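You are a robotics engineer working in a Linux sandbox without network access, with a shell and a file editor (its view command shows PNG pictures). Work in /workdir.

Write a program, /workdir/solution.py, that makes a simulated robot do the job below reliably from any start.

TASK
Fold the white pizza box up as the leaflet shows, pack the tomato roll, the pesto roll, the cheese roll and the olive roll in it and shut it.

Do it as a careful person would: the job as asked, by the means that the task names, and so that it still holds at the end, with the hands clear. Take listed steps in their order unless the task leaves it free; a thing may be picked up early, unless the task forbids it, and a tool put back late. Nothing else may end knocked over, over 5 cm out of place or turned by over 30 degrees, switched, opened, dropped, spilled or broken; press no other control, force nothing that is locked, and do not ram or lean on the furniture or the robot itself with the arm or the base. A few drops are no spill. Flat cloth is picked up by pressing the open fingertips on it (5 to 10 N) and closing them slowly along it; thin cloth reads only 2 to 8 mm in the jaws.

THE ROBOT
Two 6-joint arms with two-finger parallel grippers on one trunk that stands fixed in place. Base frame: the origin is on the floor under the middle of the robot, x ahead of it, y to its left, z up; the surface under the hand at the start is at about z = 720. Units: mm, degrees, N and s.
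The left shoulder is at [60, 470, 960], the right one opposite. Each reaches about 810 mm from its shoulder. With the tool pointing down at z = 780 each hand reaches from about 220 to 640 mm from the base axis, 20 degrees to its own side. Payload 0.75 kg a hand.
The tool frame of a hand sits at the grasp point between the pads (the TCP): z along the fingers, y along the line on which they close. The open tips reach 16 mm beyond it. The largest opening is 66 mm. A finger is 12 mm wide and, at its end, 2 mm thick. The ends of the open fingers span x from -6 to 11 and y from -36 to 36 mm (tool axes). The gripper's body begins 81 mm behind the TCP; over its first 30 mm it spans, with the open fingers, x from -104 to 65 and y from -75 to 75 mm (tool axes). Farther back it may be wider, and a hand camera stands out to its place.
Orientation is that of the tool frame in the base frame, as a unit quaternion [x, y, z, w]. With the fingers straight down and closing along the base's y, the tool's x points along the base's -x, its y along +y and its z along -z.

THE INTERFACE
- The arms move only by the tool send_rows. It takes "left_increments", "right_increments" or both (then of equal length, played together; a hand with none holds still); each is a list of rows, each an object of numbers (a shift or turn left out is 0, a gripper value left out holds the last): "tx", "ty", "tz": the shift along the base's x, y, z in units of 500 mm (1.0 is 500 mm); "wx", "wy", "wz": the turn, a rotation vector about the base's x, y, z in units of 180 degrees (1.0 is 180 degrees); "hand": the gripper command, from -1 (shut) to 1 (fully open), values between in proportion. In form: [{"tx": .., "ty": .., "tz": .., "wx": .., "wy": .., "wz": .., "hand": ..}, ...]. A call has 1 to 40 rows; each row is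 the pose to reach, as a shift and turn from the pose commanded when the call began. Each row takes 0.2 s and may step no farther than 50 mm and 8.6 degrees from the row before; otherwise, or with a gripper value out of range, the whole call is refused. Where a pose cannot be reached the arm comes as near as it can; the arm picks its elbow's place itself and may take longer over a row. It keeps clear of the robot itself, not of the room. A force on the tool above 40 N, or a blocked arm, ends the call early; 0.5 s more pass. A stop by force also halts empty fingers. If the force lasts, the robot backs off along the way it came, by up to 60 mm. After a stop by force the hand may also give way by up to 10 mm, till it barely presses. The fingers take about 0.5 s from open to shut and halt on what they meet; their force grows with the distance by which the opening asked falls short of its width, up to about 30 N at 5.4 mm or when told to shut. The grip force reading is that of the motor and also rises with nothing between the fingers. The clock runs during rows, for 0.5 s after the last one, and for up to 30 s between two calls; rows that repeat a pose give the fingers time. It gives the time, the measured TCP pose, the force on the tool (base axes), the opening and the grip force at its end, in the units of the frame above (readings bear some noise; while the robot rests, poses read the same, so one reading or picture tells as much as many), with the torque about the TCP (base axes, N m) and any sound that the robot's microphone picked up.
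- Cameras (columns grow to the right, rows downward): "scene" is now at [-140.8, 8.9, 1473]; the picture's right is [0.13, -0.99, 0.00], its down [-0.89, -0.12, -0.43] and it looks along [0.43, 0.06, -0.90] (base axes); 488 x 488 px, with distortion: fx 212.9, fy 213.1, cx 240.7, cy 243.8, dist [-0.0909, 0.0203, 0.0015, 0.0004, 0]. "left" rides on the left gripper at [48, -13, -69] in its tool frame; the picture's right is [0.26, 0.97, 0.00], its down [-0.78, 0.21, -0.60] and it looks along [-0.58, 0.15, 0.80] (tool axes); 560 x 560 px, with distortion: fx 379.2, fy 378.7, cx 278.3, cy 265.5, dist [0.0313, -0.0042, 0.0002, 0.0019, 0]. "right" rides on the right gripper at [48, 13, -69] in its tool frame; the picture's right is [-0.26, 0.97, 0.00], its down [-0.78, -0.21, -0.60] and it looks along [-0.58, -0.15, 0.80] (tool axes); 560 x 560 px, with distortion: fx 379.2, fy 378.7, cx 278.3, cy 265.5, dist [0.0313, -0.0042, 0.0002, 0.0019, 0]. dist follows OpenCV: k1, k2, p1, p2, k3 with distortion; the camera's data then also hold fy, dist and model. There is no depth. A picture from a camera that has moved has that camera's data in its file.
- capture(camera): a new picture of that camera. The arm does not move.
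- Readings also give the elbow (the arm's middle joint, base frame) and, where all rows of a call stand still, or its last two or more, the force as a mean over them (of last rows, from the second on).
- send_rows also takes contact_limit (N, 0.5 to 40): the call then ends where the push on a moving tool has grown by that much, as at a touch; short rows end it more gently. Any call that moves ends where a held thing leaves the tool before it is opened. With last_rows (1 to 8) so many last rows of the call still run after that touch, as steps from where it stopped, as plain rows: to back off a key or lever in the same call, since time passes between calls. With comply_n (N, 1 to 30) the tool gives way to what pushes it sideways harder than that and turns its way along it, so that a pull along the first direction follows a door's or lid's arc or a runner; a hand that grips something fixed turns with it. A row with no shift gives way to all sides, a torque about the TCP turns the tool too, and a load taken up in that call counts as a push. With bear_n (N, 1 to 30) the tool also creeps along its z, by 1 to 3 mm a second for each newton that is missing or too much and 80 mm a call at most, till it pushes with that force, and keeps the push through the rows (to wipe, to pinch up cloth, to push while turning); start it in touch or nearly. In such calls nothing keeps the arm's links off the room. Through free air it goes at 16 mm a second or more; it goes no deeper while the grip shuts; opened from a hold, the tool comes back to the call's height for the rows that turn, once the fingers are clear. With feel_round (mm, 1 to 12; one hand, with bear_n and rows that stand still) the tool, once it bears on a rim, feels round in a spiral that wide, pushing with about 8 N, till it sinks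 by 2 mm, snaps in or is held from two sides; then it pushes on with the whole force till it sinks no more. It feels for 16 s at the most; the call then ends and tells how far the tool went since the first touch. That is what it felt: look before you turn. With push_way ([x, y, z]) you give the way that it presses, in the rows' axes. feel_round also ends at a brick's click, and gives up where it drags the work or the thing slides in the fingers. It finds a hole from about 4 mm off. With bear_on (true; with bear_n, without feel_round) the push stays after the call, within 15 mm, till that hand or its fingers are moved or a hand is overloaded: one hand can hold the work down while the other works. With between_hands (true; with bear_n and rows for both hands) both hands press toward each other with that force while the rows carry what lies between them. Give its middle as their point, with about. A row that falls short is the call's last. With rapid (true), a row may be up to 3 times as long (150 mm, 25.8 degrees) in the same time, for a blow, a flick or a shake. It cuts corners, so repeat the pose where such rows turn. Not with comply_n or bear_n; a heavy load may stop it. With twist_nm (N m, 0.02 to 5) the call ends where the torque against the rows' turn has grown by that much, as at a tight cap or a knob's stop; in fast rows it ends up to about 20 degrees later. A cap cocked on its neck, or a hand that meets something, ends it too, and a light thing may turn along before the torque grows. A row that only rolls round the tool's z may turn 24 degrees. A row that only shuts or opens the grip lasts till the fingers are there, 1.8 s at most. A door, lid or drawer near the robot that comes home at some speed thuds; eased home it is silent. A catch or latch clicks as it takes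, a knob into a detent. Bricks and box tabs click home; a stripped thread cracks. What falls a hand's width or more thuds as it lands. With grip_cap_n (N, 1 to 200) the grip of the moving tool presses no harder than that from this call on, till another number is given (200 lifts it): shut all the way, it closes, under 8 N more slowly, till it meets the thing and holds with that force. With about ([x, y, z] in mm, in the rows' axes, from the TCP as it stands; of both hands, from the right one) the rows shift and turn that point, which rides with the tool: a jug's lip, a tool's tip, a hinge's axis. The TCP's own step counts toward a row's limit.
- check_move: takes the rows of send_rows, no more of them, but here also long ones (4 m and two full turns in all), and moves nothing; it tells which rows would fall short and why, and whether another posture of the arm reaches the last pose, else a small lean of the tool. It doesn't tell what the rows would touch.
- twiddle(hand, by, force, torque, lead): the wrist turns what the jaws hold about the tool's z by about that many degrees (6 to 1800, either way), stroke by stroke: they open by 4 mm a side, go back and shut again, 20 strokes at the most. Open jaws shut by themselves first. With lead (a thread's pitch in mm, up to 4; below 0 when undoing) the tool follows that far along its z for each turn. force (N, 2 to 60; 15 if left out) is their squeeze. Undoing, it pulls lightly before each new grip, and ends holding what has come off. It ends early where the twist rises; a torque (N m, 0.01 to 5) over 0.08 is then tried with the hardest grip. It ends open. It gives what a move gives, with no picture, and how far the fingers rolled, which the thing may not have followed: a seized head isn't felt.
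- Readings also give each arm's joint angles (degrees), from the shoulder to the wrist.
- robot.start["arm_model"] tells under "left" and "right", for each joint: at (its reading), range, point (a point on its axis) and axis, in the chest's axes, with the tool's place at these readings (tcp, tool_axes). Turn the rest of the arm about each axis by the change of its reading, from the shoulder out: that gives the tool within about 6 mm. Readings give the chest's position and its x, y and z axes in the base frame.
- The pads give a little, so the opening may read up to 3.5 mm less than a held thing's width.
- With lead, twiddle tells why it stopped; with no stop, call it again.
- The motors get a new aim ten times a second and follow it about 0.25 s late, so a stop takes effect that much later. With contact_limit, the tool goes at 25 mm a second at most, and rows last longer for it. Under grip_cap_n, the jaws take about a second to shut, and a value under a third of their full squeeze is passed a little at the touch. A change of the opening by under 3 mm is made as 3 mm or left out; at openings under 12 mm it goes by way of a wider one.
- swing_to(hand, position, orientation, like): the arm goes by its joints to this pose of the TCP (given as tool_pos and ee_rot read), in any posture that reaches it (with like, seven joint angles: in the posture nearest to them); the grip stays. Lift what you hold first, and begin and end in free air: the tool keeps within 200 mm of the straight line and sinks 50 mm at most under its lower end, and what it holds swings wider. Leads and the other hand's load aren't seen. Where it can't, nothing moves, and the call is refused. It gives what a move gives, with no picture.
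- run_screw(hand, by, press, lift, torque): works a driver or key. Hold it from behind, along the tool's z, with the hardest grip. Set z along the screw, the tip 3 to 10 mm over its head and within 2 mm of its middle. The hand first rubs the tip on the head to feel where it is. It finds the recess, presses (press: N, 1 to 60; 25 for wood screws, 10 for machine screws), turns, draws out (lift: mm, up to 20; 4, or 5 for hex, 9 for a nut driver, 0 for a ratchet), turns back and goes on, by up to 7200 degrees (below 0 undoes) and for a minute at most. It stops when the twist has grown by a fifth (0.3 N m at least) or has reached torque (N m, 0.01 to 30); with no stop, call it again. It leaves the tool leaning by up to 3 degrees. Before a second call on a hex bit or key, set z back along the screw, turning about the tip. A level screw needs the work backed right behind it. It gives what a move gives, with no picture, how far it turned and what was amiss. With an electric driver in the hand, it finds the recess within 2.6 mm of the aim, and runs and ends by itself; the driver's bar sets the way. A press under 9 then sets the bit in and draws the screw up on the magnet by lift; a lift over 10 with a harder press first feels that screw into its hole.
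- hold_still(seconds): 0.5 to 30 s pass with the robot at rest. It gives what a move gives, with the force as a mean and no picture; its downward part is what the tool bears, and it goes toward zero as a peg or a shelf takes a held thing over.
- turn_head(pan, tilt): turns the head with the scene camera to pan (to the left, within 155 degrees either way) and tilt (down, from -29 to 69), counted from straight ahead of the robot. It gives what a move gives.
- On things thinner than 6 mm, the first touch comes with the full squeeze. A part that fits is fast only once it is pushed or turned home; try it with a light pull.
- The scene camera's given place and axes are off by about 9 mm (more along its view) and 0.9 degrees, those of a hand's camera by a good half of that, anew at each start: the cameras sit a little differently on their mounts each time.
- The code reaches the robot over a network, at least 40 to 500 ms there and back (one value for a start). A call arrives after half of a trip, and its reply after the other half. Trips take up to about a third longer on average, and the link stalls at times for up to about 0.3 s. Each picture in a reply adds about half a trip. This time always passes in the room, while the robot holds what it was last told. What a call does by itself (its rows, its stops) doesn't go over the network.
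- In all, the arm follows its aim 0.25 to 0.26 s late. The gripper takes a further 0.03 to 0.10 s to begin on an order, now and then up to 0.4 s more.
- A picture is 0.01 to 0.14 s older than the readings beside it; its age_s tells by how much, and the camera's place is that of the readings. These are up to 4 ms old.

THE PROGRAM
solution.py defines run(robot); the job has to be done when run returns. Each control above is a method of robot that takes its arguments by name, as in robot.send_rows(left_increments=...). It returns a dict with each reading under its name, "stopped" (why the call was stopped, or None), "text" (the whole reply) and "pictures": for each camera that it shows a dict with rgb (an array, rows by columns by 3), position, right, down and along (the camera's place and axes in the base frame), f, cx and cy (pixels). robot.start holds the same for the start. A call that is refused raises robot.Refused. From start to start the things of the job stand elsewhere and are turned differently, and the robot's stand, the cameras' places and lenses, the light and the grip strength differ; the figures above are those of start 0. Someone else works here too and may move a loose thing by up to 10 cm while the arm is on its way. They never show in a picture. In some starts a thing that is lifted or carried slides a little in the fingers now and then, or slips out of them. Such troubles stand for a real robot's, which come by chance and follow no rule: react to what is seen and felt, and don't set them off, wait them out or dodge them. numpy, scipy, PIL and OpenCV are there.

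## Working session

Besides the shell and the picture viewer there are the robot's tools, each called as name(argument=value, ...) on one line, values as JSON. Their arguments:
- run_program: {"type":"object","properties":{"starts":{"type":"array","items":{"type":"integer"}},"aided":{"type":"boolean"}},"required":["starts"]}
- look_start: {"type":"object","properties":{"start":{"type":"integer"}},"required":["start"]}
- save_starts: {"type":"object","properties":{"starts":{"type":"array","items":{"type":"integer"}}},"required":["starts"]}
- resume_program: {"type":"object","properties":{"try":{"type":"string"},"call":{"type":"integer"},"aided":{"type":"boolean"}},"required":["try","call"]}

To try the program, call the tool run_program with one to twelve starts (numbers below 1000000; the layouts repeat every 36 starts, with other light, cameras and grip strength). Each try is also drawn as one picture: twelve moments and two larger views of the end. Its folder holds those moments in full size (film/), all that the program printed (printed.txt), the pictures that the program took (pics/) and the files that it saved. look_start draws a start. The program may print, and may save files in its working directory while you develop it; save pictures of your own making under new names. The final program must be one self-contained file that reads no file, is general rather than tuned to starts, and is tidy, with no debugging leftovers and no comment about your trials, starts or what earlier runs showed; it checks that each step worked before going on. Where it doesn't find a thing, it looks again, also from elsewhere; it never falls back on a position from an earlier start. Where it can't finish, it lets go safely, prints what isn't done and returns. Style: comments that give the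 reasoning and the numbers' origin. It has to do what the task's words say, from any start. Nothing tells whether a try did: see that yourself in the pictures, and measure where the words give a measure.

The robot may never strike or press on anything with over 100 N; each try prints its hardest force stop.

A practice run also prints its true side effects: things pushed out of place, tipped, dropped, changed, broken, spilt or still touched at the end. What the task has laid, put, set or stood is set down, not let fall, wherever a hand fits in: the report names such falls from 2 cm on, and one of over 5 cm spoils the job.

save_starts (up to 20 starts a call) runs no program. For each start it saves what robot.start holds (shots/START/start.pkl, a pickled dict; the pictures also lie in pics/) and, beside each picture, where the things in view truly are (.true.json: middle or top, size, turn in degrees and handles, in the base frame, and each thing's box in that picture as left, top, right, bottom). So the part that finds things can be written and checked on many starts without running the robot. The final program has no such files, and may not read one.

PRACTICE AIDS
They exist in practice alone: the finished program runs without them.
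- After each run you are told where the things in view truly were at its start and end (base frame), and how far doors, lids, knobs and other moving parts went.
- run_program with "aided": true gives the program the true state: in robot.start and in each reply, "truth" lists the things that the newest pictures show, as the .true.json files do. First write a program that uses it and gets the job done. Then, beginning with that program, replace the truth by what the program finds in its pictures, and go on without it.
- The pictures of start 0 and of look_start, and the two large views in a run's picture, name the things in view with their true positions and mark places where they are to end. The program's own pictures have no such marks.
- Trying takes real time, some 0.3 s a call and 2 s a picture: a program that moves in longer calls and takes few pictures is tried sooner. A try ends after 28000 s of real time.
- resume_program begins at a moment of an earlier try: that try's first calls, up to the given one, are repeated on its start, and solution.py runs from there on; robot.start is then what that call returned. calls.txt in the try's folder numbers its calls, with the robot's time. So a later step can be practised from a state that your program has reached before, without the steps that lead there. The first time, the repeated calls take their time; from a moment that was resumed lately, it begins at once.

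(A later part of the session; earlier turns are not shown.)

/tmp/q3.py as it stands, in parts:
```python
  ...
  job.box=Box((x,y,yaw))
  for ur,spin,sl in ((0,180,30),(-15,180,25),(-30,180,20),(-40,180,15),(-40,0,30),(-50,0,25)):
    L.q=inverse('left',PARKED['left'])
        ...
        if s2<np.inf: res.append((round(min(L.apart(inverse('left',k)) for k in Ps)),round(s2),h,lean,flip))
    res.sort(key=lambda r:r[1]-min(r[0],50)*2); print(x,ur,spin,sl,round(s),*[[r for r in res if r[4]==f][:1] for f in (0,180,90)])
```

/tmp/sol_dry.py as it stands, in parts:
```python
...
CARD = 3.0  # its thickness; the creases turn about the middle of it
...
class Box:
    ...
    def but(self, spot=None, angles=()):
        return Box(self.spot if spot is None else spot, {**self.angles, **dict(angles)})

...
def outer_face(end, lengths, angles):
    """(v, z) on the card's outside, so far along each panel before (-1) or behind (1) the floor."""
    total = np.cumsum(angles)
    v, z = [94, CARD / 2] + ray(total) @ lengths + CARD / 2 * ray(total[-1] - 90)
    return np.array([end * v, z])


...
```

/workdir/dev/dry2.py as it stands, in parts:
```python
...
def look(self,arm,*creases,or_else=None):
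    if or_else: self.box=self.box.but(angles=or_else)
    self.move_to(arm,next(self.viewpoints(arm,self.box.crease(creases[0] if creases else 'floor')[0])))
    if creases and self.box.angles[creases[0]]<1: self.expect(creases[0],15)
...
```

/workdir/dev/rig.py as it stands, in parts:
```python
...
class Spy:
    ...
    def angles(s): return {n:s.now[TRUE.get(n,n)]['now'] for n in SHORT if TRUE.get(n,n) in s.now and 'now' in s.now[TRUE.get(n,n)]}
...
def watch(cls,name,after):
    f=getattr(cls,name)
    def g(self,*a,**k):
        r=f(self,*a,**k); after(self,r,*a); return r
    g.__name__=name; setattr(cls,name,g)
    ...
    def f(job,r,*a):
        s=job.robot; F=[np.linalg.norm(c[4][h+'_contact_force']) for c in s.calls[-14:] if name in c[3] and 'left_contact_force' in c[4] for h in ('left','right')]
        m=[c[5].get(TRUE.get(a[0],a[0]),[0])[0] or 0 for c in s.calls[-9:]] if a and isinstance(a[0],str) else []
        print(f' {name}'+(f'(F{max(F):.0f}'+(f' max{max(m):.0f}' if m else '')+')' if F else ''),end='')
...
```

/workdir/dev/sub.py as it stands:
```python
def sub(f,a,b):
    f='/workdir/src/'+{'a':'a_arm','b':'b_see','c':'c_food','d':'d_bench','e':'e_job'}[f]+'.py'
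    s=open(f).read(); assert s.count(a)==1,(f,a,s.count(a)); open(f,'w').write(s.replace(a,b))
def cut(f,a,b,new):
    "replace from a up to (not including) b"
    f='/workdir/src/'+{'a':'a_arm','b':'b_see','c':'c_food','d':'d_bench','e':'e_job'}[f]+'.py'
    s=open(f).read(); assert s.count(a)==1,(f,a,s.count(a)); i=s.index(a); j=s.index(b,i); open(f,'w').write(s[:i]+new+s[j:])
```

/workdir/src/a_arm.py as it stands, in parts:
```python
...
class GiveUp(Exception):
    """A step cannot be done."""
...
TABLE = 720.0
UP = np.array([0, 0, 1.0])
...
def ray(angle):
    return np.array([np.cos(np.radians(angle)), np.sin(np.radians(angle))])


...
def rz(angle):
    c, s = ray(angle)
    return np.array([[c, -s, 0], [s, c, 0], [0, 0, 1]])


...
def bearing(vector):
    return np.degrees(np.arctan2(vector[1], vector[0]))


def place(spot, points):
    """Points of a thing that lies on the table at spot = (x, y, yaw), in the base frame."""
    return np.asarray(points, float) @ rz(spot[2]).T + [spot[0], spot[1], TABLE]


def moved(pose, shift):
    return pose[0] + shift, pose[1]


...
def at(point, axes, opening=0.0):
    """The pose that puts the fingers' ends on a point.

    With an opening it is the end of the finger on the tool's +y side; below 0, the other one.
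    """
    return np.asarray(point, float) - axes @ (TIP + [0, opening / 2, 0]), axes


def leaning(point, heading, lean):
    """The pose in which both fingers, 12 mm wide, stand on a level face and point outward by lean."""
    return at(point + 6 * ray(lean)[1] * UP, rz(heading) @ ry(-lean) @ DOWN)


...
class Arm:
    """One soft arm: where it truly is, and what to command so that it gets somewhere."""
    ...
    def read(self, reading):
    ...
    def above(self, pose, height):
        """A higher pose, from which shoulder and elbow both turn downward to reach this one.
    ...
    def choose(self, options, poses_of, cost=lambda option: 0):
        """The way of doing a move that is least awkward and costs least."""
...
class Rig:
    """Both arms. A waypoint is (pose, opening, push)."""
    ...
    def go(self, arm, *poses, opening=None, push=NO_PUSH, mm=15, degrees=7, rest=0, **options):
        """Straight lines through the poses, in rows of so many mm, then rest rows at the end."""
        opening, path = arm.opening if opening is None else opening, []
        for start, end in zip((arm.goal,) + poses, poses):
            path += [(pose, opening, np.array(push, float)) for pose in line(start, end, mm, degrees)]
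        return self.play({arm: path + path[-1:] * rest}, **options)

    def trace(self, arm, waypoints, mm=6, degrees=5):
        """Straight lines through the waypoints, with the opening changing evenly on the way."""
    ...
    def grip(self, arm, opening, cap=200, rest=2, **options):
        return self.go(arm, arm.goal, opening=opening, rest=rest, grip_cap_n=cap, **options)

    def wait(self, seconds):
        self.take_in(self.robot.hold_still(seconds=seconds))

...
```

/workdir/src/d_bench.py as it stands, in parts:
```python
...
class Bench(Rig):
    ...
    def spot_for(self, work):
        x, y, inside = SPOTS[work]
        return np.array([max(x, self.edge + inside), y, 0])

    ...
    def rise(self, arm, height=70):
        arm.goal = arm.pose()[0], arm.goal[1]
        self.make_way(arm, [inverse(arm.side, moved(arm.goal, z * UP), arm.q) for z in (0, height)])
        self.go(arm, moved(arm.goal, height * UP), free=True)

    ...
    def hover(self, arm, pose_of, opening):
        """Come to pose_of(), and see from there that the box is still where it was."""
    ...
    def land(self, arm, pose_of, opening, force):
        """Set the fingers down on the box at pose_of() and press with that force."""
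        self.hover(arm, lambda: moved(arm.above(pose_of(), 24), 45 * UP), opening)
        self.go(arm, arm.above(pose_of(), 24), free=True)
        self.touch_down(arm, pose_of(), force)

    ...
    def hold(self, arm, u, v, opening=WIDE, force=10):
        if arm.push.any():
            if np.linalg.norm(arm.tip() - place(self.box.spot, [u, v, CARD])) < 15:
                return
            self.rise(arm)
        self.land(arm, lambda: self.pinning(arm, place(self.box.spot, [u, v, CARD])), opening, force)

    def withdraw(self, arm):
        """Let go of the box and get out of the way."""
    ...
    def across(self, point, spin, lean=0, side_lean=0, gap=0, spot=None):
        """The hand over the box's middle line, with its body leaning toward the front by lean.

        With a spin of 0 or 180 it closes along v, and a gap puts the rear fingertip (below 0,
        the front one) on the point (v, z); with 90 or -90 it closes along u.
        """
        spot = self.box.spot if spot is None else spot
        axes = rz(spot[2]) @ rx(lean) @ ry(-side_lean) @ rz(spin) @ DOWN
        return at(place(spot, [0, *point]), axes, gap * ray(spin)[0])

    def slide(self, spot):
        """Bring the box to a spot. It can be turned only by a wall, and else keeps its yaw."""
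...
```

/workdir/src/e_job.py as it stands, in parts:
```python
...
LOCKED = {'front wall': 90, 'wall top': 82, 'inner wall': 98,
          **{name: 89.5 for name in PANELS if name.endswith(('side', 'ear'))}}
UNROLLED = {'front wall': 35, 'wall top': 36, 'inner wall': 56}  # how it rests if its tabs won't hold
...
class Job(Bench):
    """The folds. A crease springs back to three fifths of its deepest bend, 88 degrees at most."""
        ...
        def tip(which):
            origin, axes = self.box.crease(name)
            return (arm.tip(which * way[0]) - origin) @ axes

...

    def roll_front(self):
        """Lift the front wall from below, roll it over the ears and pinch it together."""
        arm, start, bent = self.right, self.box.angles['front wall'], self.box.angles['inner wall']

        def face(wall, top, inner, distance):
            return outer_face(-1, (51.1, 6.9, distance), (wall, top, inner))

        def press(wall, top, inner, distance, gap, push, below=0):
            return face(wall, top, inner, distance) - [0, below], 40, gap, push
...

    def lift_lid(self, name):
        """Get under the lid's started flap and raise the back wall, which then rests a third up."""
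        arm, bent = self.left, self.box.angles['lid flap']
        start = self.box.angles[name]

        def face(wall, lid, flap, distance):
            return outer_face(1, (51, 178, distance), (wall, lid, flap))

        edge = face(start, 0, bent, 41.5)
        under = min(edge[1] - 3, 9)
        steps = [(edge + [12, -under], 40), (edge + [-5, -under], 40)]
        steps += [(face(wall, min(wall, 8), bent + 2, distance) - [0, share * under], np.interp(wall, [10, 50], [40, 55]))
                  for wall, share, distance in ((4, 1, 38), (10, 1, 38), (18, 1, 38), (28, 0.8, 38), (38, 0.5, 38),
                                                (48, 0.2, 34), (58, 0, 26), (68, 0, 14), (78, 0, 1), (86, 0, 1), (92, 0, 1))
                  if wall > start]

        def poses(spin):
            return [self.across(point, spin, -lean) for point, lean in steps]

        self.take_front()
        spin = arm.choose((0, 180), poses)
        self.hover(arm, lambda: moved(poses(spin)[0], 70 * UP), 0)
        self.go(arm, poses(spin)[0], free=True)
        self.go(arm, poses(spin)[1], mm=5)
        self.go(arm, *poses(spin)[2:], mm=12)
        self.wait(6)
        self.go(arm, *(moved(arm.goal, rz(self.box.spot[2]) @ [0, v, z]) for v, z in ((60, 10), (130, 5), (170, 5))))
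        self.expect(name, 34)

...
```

```bash
cd /workdir; sed -i 's/((0,180,30),(-15,180,25),(-30,180,20),(-40,180,15),(-40,0,30),(-50,0,25))/((-45,0,30),(-52,0,30),(-45,0,35),(-30,0,40),(-15,0,45),(0,0,45))/; s/res.sort(key=lambda r:r\[1\]-min(r\[0\],50)\*2)/res.sort(key=lambda r:r[1]-min(r[0],42)*4+r[3]*2)/' /tmp/q3.py; python3 /tmp/q3.py
```

```text
378 -45 0 30 10 [(43, 0, -15, 30, 0)] [(41, 7, -15, 25, 180)] [(46, 7, -15, 25, 90)]
378 -52 0 30 26 [(45, 5, -15, 25, 0)] [(43, 14, -15, 20, 180)] [(46, 14, -15, 20, 90)]
378 -45 0 35 36 [(43, 12, -15, 20, 0)] [(42, 23, -15, 15, 180)] [(42, 0, 0, 25, 90)]
378 -30 0 40 32 [(47, 5, -15, 25, 0)] [(46, 14, -15, 20, 180)] [(49, 14, -15, 20, 90)]
378 -15 0 45 47 [(46, 5, -15, 25, 0)] [(43, 14, -15, 20, 180)] [(46, 14, -15, 20, 90)]
378 0 0 45 30 [(39, 0, -15, 35, 0)] [(40, 2, -15, 35, 180)] [(46, 1, -15, 30, 90)]
392 -45 0 30 8 [(43, 7, -15, 30, 0)] [(43, 7, -15, 30, 180)] [(46, 15, -15, 25, 90)]
392 -52 0 30 9 [(45, 13, -15, 25, 0)] [(43, 23, -15, 20, 180)] [(42, 0, 0, 30, 90)]
392 -45 0 35 23 [(49, 13, -15, 25, 0)] [(48, 23, -15, 20, 180)] [(42, 0, 0, 25, 90)]
392 -30 0 40 21 [(47, 13, -15, 25, 0)] [(46, 23, -15, 20, 180)] [(40, 0, 0, 25, 90)]
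392 -15 0 45 31 [(46, 13, -15, 25, 0)] [(43, 23, -15, 20, 180)] [(42, 0, 0, 30, 90)]
392 0 0 45 19 [(39, 2, -15, 35, 0)] [(40, 2, -15, 35, 180)] [(46, 8, -15, 30, 90)]
430 -45 0 30 5 [(33, 0, 0, 35, 0)] [(34, 5, 0, 35, 180)] [(41, 0, 0, 35, 90)]
430 -52 0 30 6 [(41, 0, 0, 40, 0)] [(39, 5, 0, 35, 180)] [(42, 6, 0, 30, 90)]
430 -45 0 35 6 [(42, 0, 0, 35, 0)] [(41, 8, 0, 30, 180)] [(42, 15, 0, 25, 90)]
430 -30 0 40 6 [(41, 0, 0, 35, 0)] [(42, 5, 0, 35, 180)] [(44, 6, 0, 30, 90)]
430 -15 0 45 6 [(42, 0, 0, 40, 0)] [(40, 5, 0, 35, 180)] [(42, 6, 0, 30, 90)]
430 0 0 45 5 [(27, 0, 0, 35, 0)] [(28, 5, 0, 35, 180)] [(40, 0, 0, 40, 90)]
```

```bash
cd /workdir; cp -r src dev/keep/src_098; python3 - <<'E'
exec(open('/workdir/dev/sub.py').read())
cut('e',"    def roll_front(self):","    def lift_lid(self, name):",
'''    def on_front(self, point, lean=0, gap=0):
        """The right hand at the front wall's near half; upright, it leans aside for the left one."""
        return self.across((-48, point[0], point[1] + self.level), 0, lean, 30 * (1 - max(lean, 0) / 40), gap)

    def roll_front(self):
        """Lift the front wall from below, roll it over the ears and pinch it together."""
        arm, bent = self.right, self.box.angles['inner wall']

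        def face(wall, top, inner, distance):
            return outer_face(-1, (51.1, 6.9, distance), (wall, top, inner))

        def press(wall, top, inner, distance, gap, push, below=0):
            return face(wall, top, inner, distance) - [0, below], 40, gap, push

        def straddle(top, inner, distance, height, push):
            """The rear finger on the inner wall, the front one against the front wall."""
            point = face(90, top, inner, distance)
            return point, bearing(point - [-95.5, height]), np.hypot(*(point - [-95.5, height])), push

        def follow(steps, mm=6):
            self.trace(arm, [(self.on_front(point, lean, gap), gap, rz(self.box.spot[2]) @ [0, *push])
                             for point, lean, gap, push in steps], mm)

        # Each step: the rear fingertip's (v, z), the lean, the opening and the push along (v, z).
        edge = face(0, 0, bent, 49.5)
        under = min(edge[1] - 3, 9)
        lift = [(edge - [-4, under], 40, 0, (0, 0))]
        lift += [press(wall, 6, bent + 10, 42, 0, ray(55 - wall), share * under)
                 for wall, share in ((8, 1), (16, 1), (25, 0.9), (35, 0.7), (45, 0.4))]
        lift += [press(58, 6, bent + 10, 36, 0, (1, -1)), press(72, 6, bent + 10, 25, 10, (2, -2.5)),
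                 press(82, 6, bent + 8, 17, 20, (2, -4)), press(89, 6, bent + 6, 15, 30, (1.5, -4))]
        # Of two creases the one with more torque gives way. That has to be the wall top's, which
        # also presses the ears down: hence the short lever. Over 3 N along v would cave the wall in.
        over = [press(90, 25, 35, 13, 34, (2.5, -6)), press(90, 50, 35, 13, 34, (0, -9)),
                press(90, 70, 35, 13, 34, (-1, -11)), press(90, 85, 35, 13, 34, (-1.5, -16))]
        tuck = [straddle(90, 25, 16, 27, (1, -5)), straddle(94, 35, 24, 25, (1, -4)),
                straddle(95, 46, 32, 21, (0, -3)), straddle(95, 54, 40, 14, (0, -3)),
                ((-65, 10), 0, 30.5, (0, -1))]

        self.hold(self.left, 0, 65)
        # The lever needs the height more exactly than the camera gives it.
        self.level = 0
        self.land(arm, lambda: self.on_front((-115, CARD + 1), 40), 0, 3)
        self.level = np.clip(arm.tip()[2] - TABLE - CARD - 1, -5, 5)
        self.go(arm, self.on_front((-140, 45), 40), free=True)
        self.hover(arm, lambda: self.on_front(edge - [12, under - 60], 40), 0)
        self.go(arm, self.on_front(edge - [12, under], 40), free=True)
        follow(lift)
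        follow(over, mm=3)
        self.wait(4)
        follow(tuck)
        for gap in (26, 20, 14, 0):
            self.go(arm, self.on_front((-95.5 + max(gap, 10) / 2, 11)), opening=gap, rest=2)
        self.box = self.box.but(angles=LOCKED)

    def seat_front(self):
        """While the right hand pinches the wall, the left one presses its tabs into their slots."""
        left, right = self.arms

        def pose(way):
            return leaning(place(self.box.spot, [80, -90, 55]), self.box.spot[2] + way[0], way[1])

        self.grip(right, 0, 6, rest=5)
        self.rise(left)
        way = left.choose(((-105, 32), (-98, 35), (-90, 40)), lambda w: [left.above(pose(w), 24), pose(w)])
        for force in (16, 20, 23):
            self.land(left, lambda: pose(way), 0, 4)
            self.go(left, left.goal, push=-force * UP, rest=3)
            # Flat pads squeeze the wall too thin for its top to come level; tilted, they let it.
            for lean in (-3, -6, 0):
                self.go(right, self.on_front((-90.5, 11), lean), rest=2)
            if self.clicks:
                break
            self.rise(left)
        self.grip(right, 18, rest=3)
        self.wait(2)
        self.withdraw(left)
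        self.withdraw(right)

    def lock_front(self):
        self.clicks = 0
        for _ in range(4):
            with suppress(Astray):
                if self.box.angles['front wall'] < 80:
                    self.slide(self.spot_for('front wall'))
                    self.roll_front()
                self.seat_front()
                break
        self.look(self.left, 'front wall', 'inner wall', or_else=UNROLLED)
        if self.box.angles['front wall'] < 80:
            raise GiveUp('the front wall does not lock')
        self.box = self.box.but(angles=LOCKED)

''')
sub('d',"""        return at(place(spot, [0, *point]), axes, gap * ray(spin)[0])""","""        return at(place(spot, [0, *point][-3:]), axes, gap * ray(spin)[0])""")
sub('d',"""The hand over the box's middle line, with its body leaning toward the front by lean.

        With a spin of 0 or 180 it closes along v, and a gap puts the rear fingertip (below 0,
        the front one) on the point (v, z); with 90 or -90 it closes along u.""","""The hand at the box's point (u, v, z) or (v, z), its body leaning toward the front by lean.

        With a spin of 0 or 180 it closes along v, and a gap puts the rear fingertip (below 0,
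        the front one) on the point; with 90 or -90 it closes along u.""")
E
cat > dev/xr.py <<'E'
OFF=np.array([0,-3,0.]); WEAK=0.6
def rep(job):
    A=job.robot.angles(); a=job.right; p=max((((a.tip(k)-place(job.box.spot,[0,0,0]))@rz(job.box.spot[2])) for k in (1,-1)),key=lambda p:p[1])
    print(f"({p[1]:.0f},{p[2]:.0f})",'/'.join(f'{A.get(n,np.nan):.0f}' for n in('front wall','wall top','inner wall','near side')),end=' ')
_ac=Job.across
Job.across=lambda s,*a,**k:moved(_ac(s,*a,**k),OFF)
_tip=Arm.tip
def _t2(a,sense=0): return _tip(a,sense)-(OFF if sense==0 else 0)
Arm.tip=_t2
watch(Bench,'land',lambda job,r,arm,*a:print('land',(arm.tip()-place(job.box.spot,[0,0,0])),end=' '))
watch(Rig,'trace',lambda job,r,*a:rep(job))
Job.trace=lambda s,arm,W,*a,**k:Rig.trace(s,arm,[(p,g,f*(WEAK if f[2]<-10 else 1)) for p,g,f in W],*a,**k)
E
X=xr dev/mk lock_front 084_start45 328; grep -n "or_else" dev/dry2.py
```

```text
18:def look(self,arm,*creases,or_else=None):
19:    if or_else: self.box=self.box.but(angles=or_else)
```

resume_program(try="084_start45", call=328, aided=true)

```text
start 45: the program crashed; ended at 639 s after 0 calls; force stops 0; side effects: roll board was pushed out of place; picture: runs/099_start45/film.png
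truly, at the start (base frame, mm): white pizza box middle [447.0, 220.0, 721.0], turned -1.0 degrees; tomato roll middle [313.0, -130.0, 742.0], turned 95.0 degrees; white pizza box inside top [447.0, 221.0, 723.0], turned -1.0 degrees; pesto roll middle [321.0, -219.0, 742.0], turned 175.0 degrees; cheese roll middle [409.0, -121.0, 742.0], turned -105.0 degrees; olive roll middle [417.0, -211.0, 742.0], turned -25.0 degrees; serving board middle [365.0, -170.0, 726.0], turned 95.0 degrees; white pizza box left front ear middle [321.0, 101.0, 721.0], turned to -0.0 degrees (shut 90.0, open 0.0); white pizza box left side middle [323.0, 221.0, 721.0], turned to 0.0 degrees (shut 90.0, open 0.0); white pizza box front wall middle [445.0, 100.0, 721.0], turned to -0.0 degrees (shut 90.0, open 0.0); white pizza box wall top middle [445.0, 71.0, 721.0], turned to -0.0 degrees (shut 90.0, open 0.0); white pizza box inner wall middle [445.0, 43.0, 721.0], turned to -0.0 degrees (shut 90.0, open 0.0); white pizza box left back ear middle [324.0, 341.0, 721.0], turned to 0.0 degrees (shut 90.0, open 0.0); white pizza box back wall middle [449.0, 339.0, 721.0], turned to -0.0 degrees (shut 90.0, open 0.0); white pizza box right front ear middle [570.0, 98.0, 721.0], turned to -0.0 degrees (shut 90.0, open 0.0); white pizza box right side middle [572.0, 218.0, 721.0], turned to 0.0 degrees (shut 90.0, open 0.0)
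truly, at the end (base frame, mm): white pizza box middle [420.0, 75.0, 722.0], turned 1.0 degrees; tomato roll middle [324.0, -216.0, 742.0], turned 94.0 degrees; white pizza box inside top [420.0, 76.0, 723.0], turned 1.0 degrees; pesto roll middle [331.0, -306.0, 742.0], turned 174.0 degrees; cheese roll middle [391.0, -201.0, 742.0], turned -108.0 degrees; olive roll middle [426.0, -299.0, 742.0], turned -26.0 degrees; white pizza box inner wall middle [421.0, -101.0, 730.0], turned to 18.9 degrees (shut 90.0, open 0.0); white pizza box left front ear middle [349.0, -18.0, 749.0], turned to 87.8 degrees (shut 90.0, open 0.0); white pizza box wall top middle [421.0, -74.0, 722.0], turned to 0.3 degrees (shut 90.0, open 0.0); white pizza box front wall middle [421.0, -45.0, 722.0], turned to -0.0 degrees (shut 90.0, open 0.0); white pizza box right front ear middle [492.0, -17.0, 749.0], turned to 86.9 degrees (shut 90.0, open 0.0); serving board middle [375.0, -258.0, 726.0], turned 94.0 degrees; white pizza box left side middle [319.0, 74.0, 747.0], turned to 85.9 degrees (shut 90.0, open 0.0); white pizza box right side middle [521.0, 75.0, 747.0], turned to 85.7 degrees (shut 90.0, open 0.0); white pizza box left back ear middle [346.0, 166.0, 749.0], turned to 87.8 degrees (shut 90.0, open 0.0); white pizza box lid flap middle [416.0, 419.0, 722.0], turned to 0.0 degrees (shut 90.0, open 0.0)
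truly, parts that move: white pizza box left front ear turns from 90 (shut) to 0 (open) degrees: -0 at the start, -0 to 87.8 on the way, 87.8 at the end; white pizza box left side turns from 90 (shut) to 0 (open) degrees: 0 at the start, 0 to 85.9 on the way, 85.9 at the end; white pizza box front wall turns from 90 (shut) to 0 (open) degrees: -0 at the start, -0 to -0 on the way, -0 at the end; white pizza box wall top turns from 90 (shut) to 0 (open) degrees: -0 at the start, -0 to 0.3 on the way, 0.3 at the end; white pizza box inner wall turns from 90 (shut) to 0 (open) degrees: -0 at the start, -0 to 18.9 on the way, 18.9 at the end; white pizza box left back ear turns from 90 (shut) to 0 (open) degrees: 0 at the start, 0 to 87.8 on the way, 87.8 at the end; white pizza box back wall turns from 90 (shut) to 0 (open) degrees: -0 at the start, -0 to -0 on the way, -0 at the end; white pizza box right front ear turns from 90 (shut) to 0 (open) degrees: -0 at the start, -0 to 86.9 on the way, 86.9 at the end
Traceback (most recent call last):
  File "solution.py", line 1872, in <module>
    for _n in ('nip','sweep','bend','roll_front','seat_front','press_front','lift_lid','move_roll','close_lid'): watch(Job,_n,_op(_n))
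                                                                                                                 ~~~~~^^^^^^^^^^^^^^^^
  File "solution.py", line 1852, in watch
    f=getattr(cls,name)
AttributeError: type object 'Job' has no attribute 'press_front'. Did you mean: 'roll_front'?
```

```bash
cd /workdir; sed -i "s/'seat_front','press_front',/'seat_front',/" dev/rig.py; sed -i 's/    if or_else: self.box/    if or_else is SHUT: self.box/' dev/dry2.py; cat src/*.py dev/rig.py > /tmp/sol_dry.py; SOL=/tmp/sol_dry.py python3 dev/dry2.py 9 2>&1 | tail -5 | cut -c1-400; X=xr dev/mk lock_front 084_start45 328
```

```text
 nip(F1 max0) carry_by_side(F1)
== start_inner_wall ck219 t454 
 roll_front(F1)
FAILED 240 TypeError("sf() missing 1 required positional argument: 'w'") ['lock_front:1554'] 
DRY OK 240 calls 495 s
```

resume_program(try="084_start45", call=328, aided=true)

```text
start 45: the program ran to its end; ended at 788 s after 87 calls; force stops 3, the hardest at 40 N; side effects: roll board was pushed out of place; picture: runs/100_start45/film.png
truly, at the start (base frame, mm): white pizza box middle [447.0, 220.0, 721.0], turned -1.0 degrees; tomato roll middle [313.0, -130.0, 742.0], turned 95.0 degrees; white pizza box inside top [447.0, 221.0, 723.0], turned -1.0 degrees; pesto roll middle [321.0, -219.0, 742.0], turned 175.0 degrees; cheese roll middle [409.0, -121.0, 742.0], turned -105.0 degrees; olive roll middle [417.0, -211.0, 742.0], turned -25.0 degrees; serving board middle [365.0, -170.0, 726.0], turned 95.0 degrees; white pizza box left front ear middle [321.0, 101.0, 721.0], turned to -0.0 degrees (shut 90.0, open 0.0); white pizza box left side middle [323.0, 221.0, 721.0], turned to 0.0 degrees (shut 90.0, open 0.0);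 white pizza box front wall middle [445.0, 100.0, 721.0], turned to -0.0 degrees (shut 90.0, open 0.0); white pizza box wall top middle [445.0, 71.0, 721.0], turned to -0.0 degrees (shut 90.0, open 0.0); white pizza box inner wall middle [445.0, 43.0, 721.0], turned to -0.0 degrees (shut 90.0, open 0.0); white pizza box left back ear middle [324.0, 341.0, 721.0], turned to 0.0 degrees (shut 90.0, open 0.0); white pizza box back wall middle [449.0, 339.0, 721.0], turned to -0.0 degrees (shut 90.0, open 0.0); white pizza box right front ear middle [570.0, 98.0, 721.0], turned to -0.0 degrees (shut 90.0, open 0.0); white pizza box right side middle [572.0, 218.0, 721.0], turned to 0.0 degrees (shut 90.0, open 0.0)
truly, at the end (base frame, mm): white pizza box middle [382.0, 60.0, 722.0], turned 5.0 degrees; tomato roll middle [324.0, -216.0, 742.0], turned 94.0 degrees; white pizza box inside top [382.0, 62.0, 723.0], turned 5.0 degrees; pesto roll middle [331.0, -306.0, 742.0], turned 174.0 degrees; cheese roll middle [391.0, -201.0, 742.0], turned -108.0 degrees; olive roll middle [426.0, -299.0, 742.0], turned -26.0 degrees; white pizza box lid flap middle [353.0, 403.0, 722.0], turned to 0.1 degrees (shut 90.0, open 0.0); white pizza box lid middle [362.0, 293.0, 721.0], turned to 0.0 degrees (shut 90.0, open 0.0); white pizza box left lid wing middle [248.0, 287.0, 722.0], turned to 0.0 degrees (shut 90.0, open 0.0); serving board middle [375.0, -258.0, 726.0], turned 94.0 degrees; white pizza box right lid wing middle [476.0, 306.0, 722.0], turned to 0.2 degrees (shut 90.0, open 0.0); white pizza box back wall middle [372.0, 179.0, 722.0], turned to -0.0 degrees (shut 90.0, open 0.0); white pizza box left back ear middle [303.0, 145.0, 748.0], turned to 87.8 degrees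 (shut 90.0, open 0.0); white pizza box right back ear middle [445.0, 158.0, 748.0], turned to 86.2 degrees (shut 90.0, open 0.0)
truly, parts that move: white pizza box left front ear turns from 90 (shut) to 0 (open) degrees: -0 at the start, -0 to 105.3 on the way, 88.6 at the end; white pizza box left side turns from 90 (shut) to 0 (open) degrees: 0 at the start, 0 to 88 on the way, 88 at the end; white pizza box front wall turns from 90 (shut) to 0 (open) degrees: -0 at the start, -0.1 to 91.3 on the way, 52.2 at the end; white pizza box wall top turns from 90 (shut) to 0 (open) degrees: -0 at the start, -0 to 61.2 on the way, 33.5 at the end; white pizza box inner wall turns from 90 (shut) to 0 (open) degrees: -0 at the start, -0 to 119 on the way, 71.1 at the end; white pizza box left back ear turns from 90 (shut) to 0 (open) degrees: 0 at the start, 0 to 87.8 on the way, 87.8 at the end; white pizza box back wall turns from 90 (shut) to 0 (open) degrees: -0 at the start, -0.1 to 0.9 on the way, -0 at the end; white pizza box right front ear turns from 90 (shut) to 0 (open) degrees: -0 at the start, -0 to 103.3 on the way, 88.6 at the end
 333lookl [-2  4  0]; carry_by_side(F32) 341lookl [-1  5  0];land [-1.1 69.4  2.1] land [ -49.3 -115.2    2. ]  358lookr [-4 -1  0];(-92,70) 88/6/29/86 (-77,53) 91/58/38/86   ! 364 ['<lambda>', 'trace'] stopped in row 8 (right hand): the force on the tool passed  []
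(-67,52) 91/56/45/86   ! 366 ['lock_front', 'roll_front'] stopped in row 4 (right hand): the force on the tool passed  []
  ! 368 ['lock_front', 'roll_front'] stopped in row 4 (right hand): the force on the tool passed  []
 roll_front(F28)land [ 80.5 -85.5  53.1] land [ 77.5 -86.1  50.2] land [ 78.8 -83.9  49.5]  seat_front(F25) 413lookl [2 7 0] FW96/52 IW96/71;
== lock_front ck413 t782 [382.0, 60.0] y5 FW52 WT34 IW71 FS88 FFE89 FBE86 NS88 NFE89 NBE88
END [382.0, 60.0] y5 FBE86 NBE88
```

```bash
cd /workdir; dev/tw 100:45 358 400 | cut -c1-150; grep -n "def sf" -A6 dev/dry2.py; ls runs/100_start45/film
```

```text
359 travel [ -49. -215.   63.] [10.  7. -8.] g0 [394.0, 71.0] 0.0 IW19 WT0 NS86 FS85 FW-0 NFE88 
360 roll_front [ -47. -214.    6.] [-10.  -7.  12.] g0 [394.0, 72.0] 0.0 IW19 WT0 FW-0 NS86 FS85 NFE88 
361 trace [ -48. -104.   61.] [ -8. -10.  10.] g30 [395.0, 72.0] 0.0 WT6 IW29 NFE89 FW88 NS86 FS85 FFE89 
362 trace [-47. -90.  42.] [-11. -14.  24.] g35 [395.0, 72.0] 0.0 WT58 NFE105 FW91 IW38 FFE103 NS86 FS85 
363 wait [-47. -90.  41.] [-10. -14.  22.] g35 [395.0, 72.0] 0.0 WT60 NFE105 FW91 IW38 FFE103 NS86 FS86 
364 trace [-42. -82.  45.] [5. 5. 7.] g32 [396.0, 73.0] 0.0 WT56 NFE104 IW46 FW91 NS86 FFE101 FS86 
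365 trace [-42. -82.  45.] [3. 4. 4.] g32 [396.0, 74.0] 0.0 WT56 NFE104 IW45 FW91 NS86 FFE101 FS86 
366 roll_front [-41. -83.  43.] [3. 8. 4.] g27 [396.0, 74.0] 0.0 WT45 NFE98 IW75 FW91 NS87 FFE97 FS86 
367 roll_front [-41. -83.  43.] [2. 8. 4.] g28 [396.0, 74.0] 0.0 WT48 NFE98 IW70 FW91 NS87 FFE97 FS86 
368 roll_front [-40. -86.  33.] [ 7. 17.  0.] g22 [397.0, 74.0] 1.0 NFE90 WT58 IW92 FW88 NS87 FFE89 FS86 
369 roll_front [-40. -87.  33.] [ 4.  9. -1.] g21 [397.0, 74.0] 1.0 NFE90 WT57 IW94 FW88 NS87 FFE89 FS86 
370 roll_front [-41. -89.  23.] [-0. -9. 11.] g15 [397.0, 74.0] 1.0 NFE90 IW110 WT59 FW89 NS88 FFE90 FS87 
371 roll_front [-42. -91.  21.] [ 9. 18.  0.] g8 [396.0, 74.0] 0.0 NFE90 IW118 FW90 WT61 NS88 FFE90 FS88 
372 grip [-43. -92.  21.] [ 9. 17.  0.] g9 [396.0, 74.0] 0.0 NFE90 IW119 FW90 WT61 NS88 FFE90 FS88 
373 rise [-43. -92.  21.] [ 8. 15. -1.] g9 [396.0, 74.0] 0.0 NFE90 IW119 FW90 WT60 NS88 FFE90 FS88 
374 travel [-43. -92.  21.] [ 8. 14.  0.] g9 [396.0, 74.0] 0.0 NFE90 IW119 FW90 WT61 NS88 FFE90 FS88 
376 land [-43. -92.  21.] [ 8. 14. -0.] g9 [396.0, 74.0] 0.0 NFE90 IW119 FW90 WT61 FFE90 NS88 FS88 
377 touch_down [-43. -92.  21.] [ 8. 13.  0.] g9 [396.0, 74.0] 0.0 NFE90 IW119 FW90 WT61 FFE90 NS88 FS88 
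378 touch_down [-43. -92.  21.] [ 8. 15. -1.] g9 [396.0, 74.0] 0.0 NFE90 FFE90 IW119 FW90 WT61 FS88 NS88 
379 touch_down [-44. -92.  21.] [ 8. 14.  0.] g9 [395.0, 74.0] 1.0 NFE90 FFE90 IW119 FW90 WT61 FS88 NS88 
380 seat_front [-44. -92.  21.] [ 9. 13. -0.] g9 [394.0, 74.0] 1.0 NFE90 FFE90 IW119 FW90 WT60 FS88 NS88 
381 seat_front [-44. -93.  20.] [ -5. -17.  12.] g9 [393.0, 74.0] 1.0 NFE90 FFE90 IW119 FW90 WT60 FS88 NS88 
382 seat_front [-44. -93.  20.] [ -5. -19.  13.] g9 [393.0, 74.0] 1.0 NFE90 FFE90 IW119 FW90 WT60 FS88 NS88 
383 seat_front [-44. -92.  19.] [ 9. 19.  1.] g9 [393.0, 74.0] 1.0 NFE90 FFE90 IW119 FW90 WT60 FS88 NS88 
384 rise [-45. -92.  19.] [ 8. 16.  1.] g9 [391.0, 74.0] 2.0 NFE90 IW119 FW90 WT60 NS88 FFE90 FS88 
385 travel [-45. -92.  19.] [ 7. 16.  0.] g9 [391.0, 74.0] 2.0 NFE90 IW119 FW90 WT60 NS88 FFE90 FS88 
387 land [-45. -92.  19.] [ 6. 15.  1.] g9 [391.0, 74.0] 2.0 NFE90 IW119 FW90 WT60 NS88 FS88 
388 touch_down [-45. -92.  19.] [ 7. 16.  0.] g9 [391.0, 74.0] 2.0 NFE90 IW119 FW90 WT60 NS88 FS88 
389 touch_down [-45. -92.  19.] [ 7. 16. -0.] g9 [391.0, 74.0] 2.0 NFE90 IW119 FW90 WT60 NS88 FS88 
390 touch_down [-45. -92.  19.] [ 6. 17.  1.] g9 [391.0, 74.0] 2.0 NFE90 IW119 FW90 WT60 NS88 FS88 
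391 seat_front [-45. -93.  19.] [ 7. 16. -1.] g9 [391.0, 74.0] 2.0 NFE90 IW119 FW90 WT61 NS88 FS88 
392 seat_front [-46. -93.  18.] [ -5. -17.   9.] g9 [390.0, 74.0] 2.0 NFE90 IW119 FW90 WT61 NS88 FS88 
393 seat_front [-45. -93.  17.] [ -5. -19.  10.] g10 [390.0, 74.0] 2.0 NFE90 IW119 FW90 WT61 NS88 FS88 
394 seat_front [-46. -93.  16.] [ 8. 19. -2.] g9 [390.0, 74.0] 2.0 NFE90 IW119 FW90 WT61 NS88 FS88 
395 rise [-47. -93.  16.] [ 5. 14. -1.] g9 [387.0, 75.0] 4.0 NFE90 IW119 FW90 WT61 NS88 FS88 
396 travel [-47. -93.  16.] [ 5. 15. -0.] g9 [387.0, 75.0] 4.0 NFE90 IW119 FW90 WT61 NS88 FS88 
398 land [-47. -93.  16.] [ 5. 15.  1.] g9 [387.0, 75.0] 4.0 NFE90 IW119 FW90 WT61 NS88 FS88 
399 touch_down [-47. -93.  16.] [ 5. 15. -1.] g9 [387.0, 75.0] 4.0 NFE90 IW119 FW90 WT61 NS88 FS88 
400 touch_down [-47. -93.  16.] [ 5. 15. -0.] g9 [387.0, 75.0] 4.0 NFE90 IW119 FW90 WT61 NS88 FS88 
35:def sf(self,w): _sf(self,w); self.clicks=2
36-Job.seat_front=sf
37-m=Mock(st); run(m); print('DRY OK',m.n,'calls',round(m.t),'s')
00_639s.png
01_639s.png
02_673s.png
03_673s.png
04_710s.png
05_710s.png
06_748s.png
07_748s.png
08_788s.png
09_788s.png
10_788s.png
11_788s.png
```

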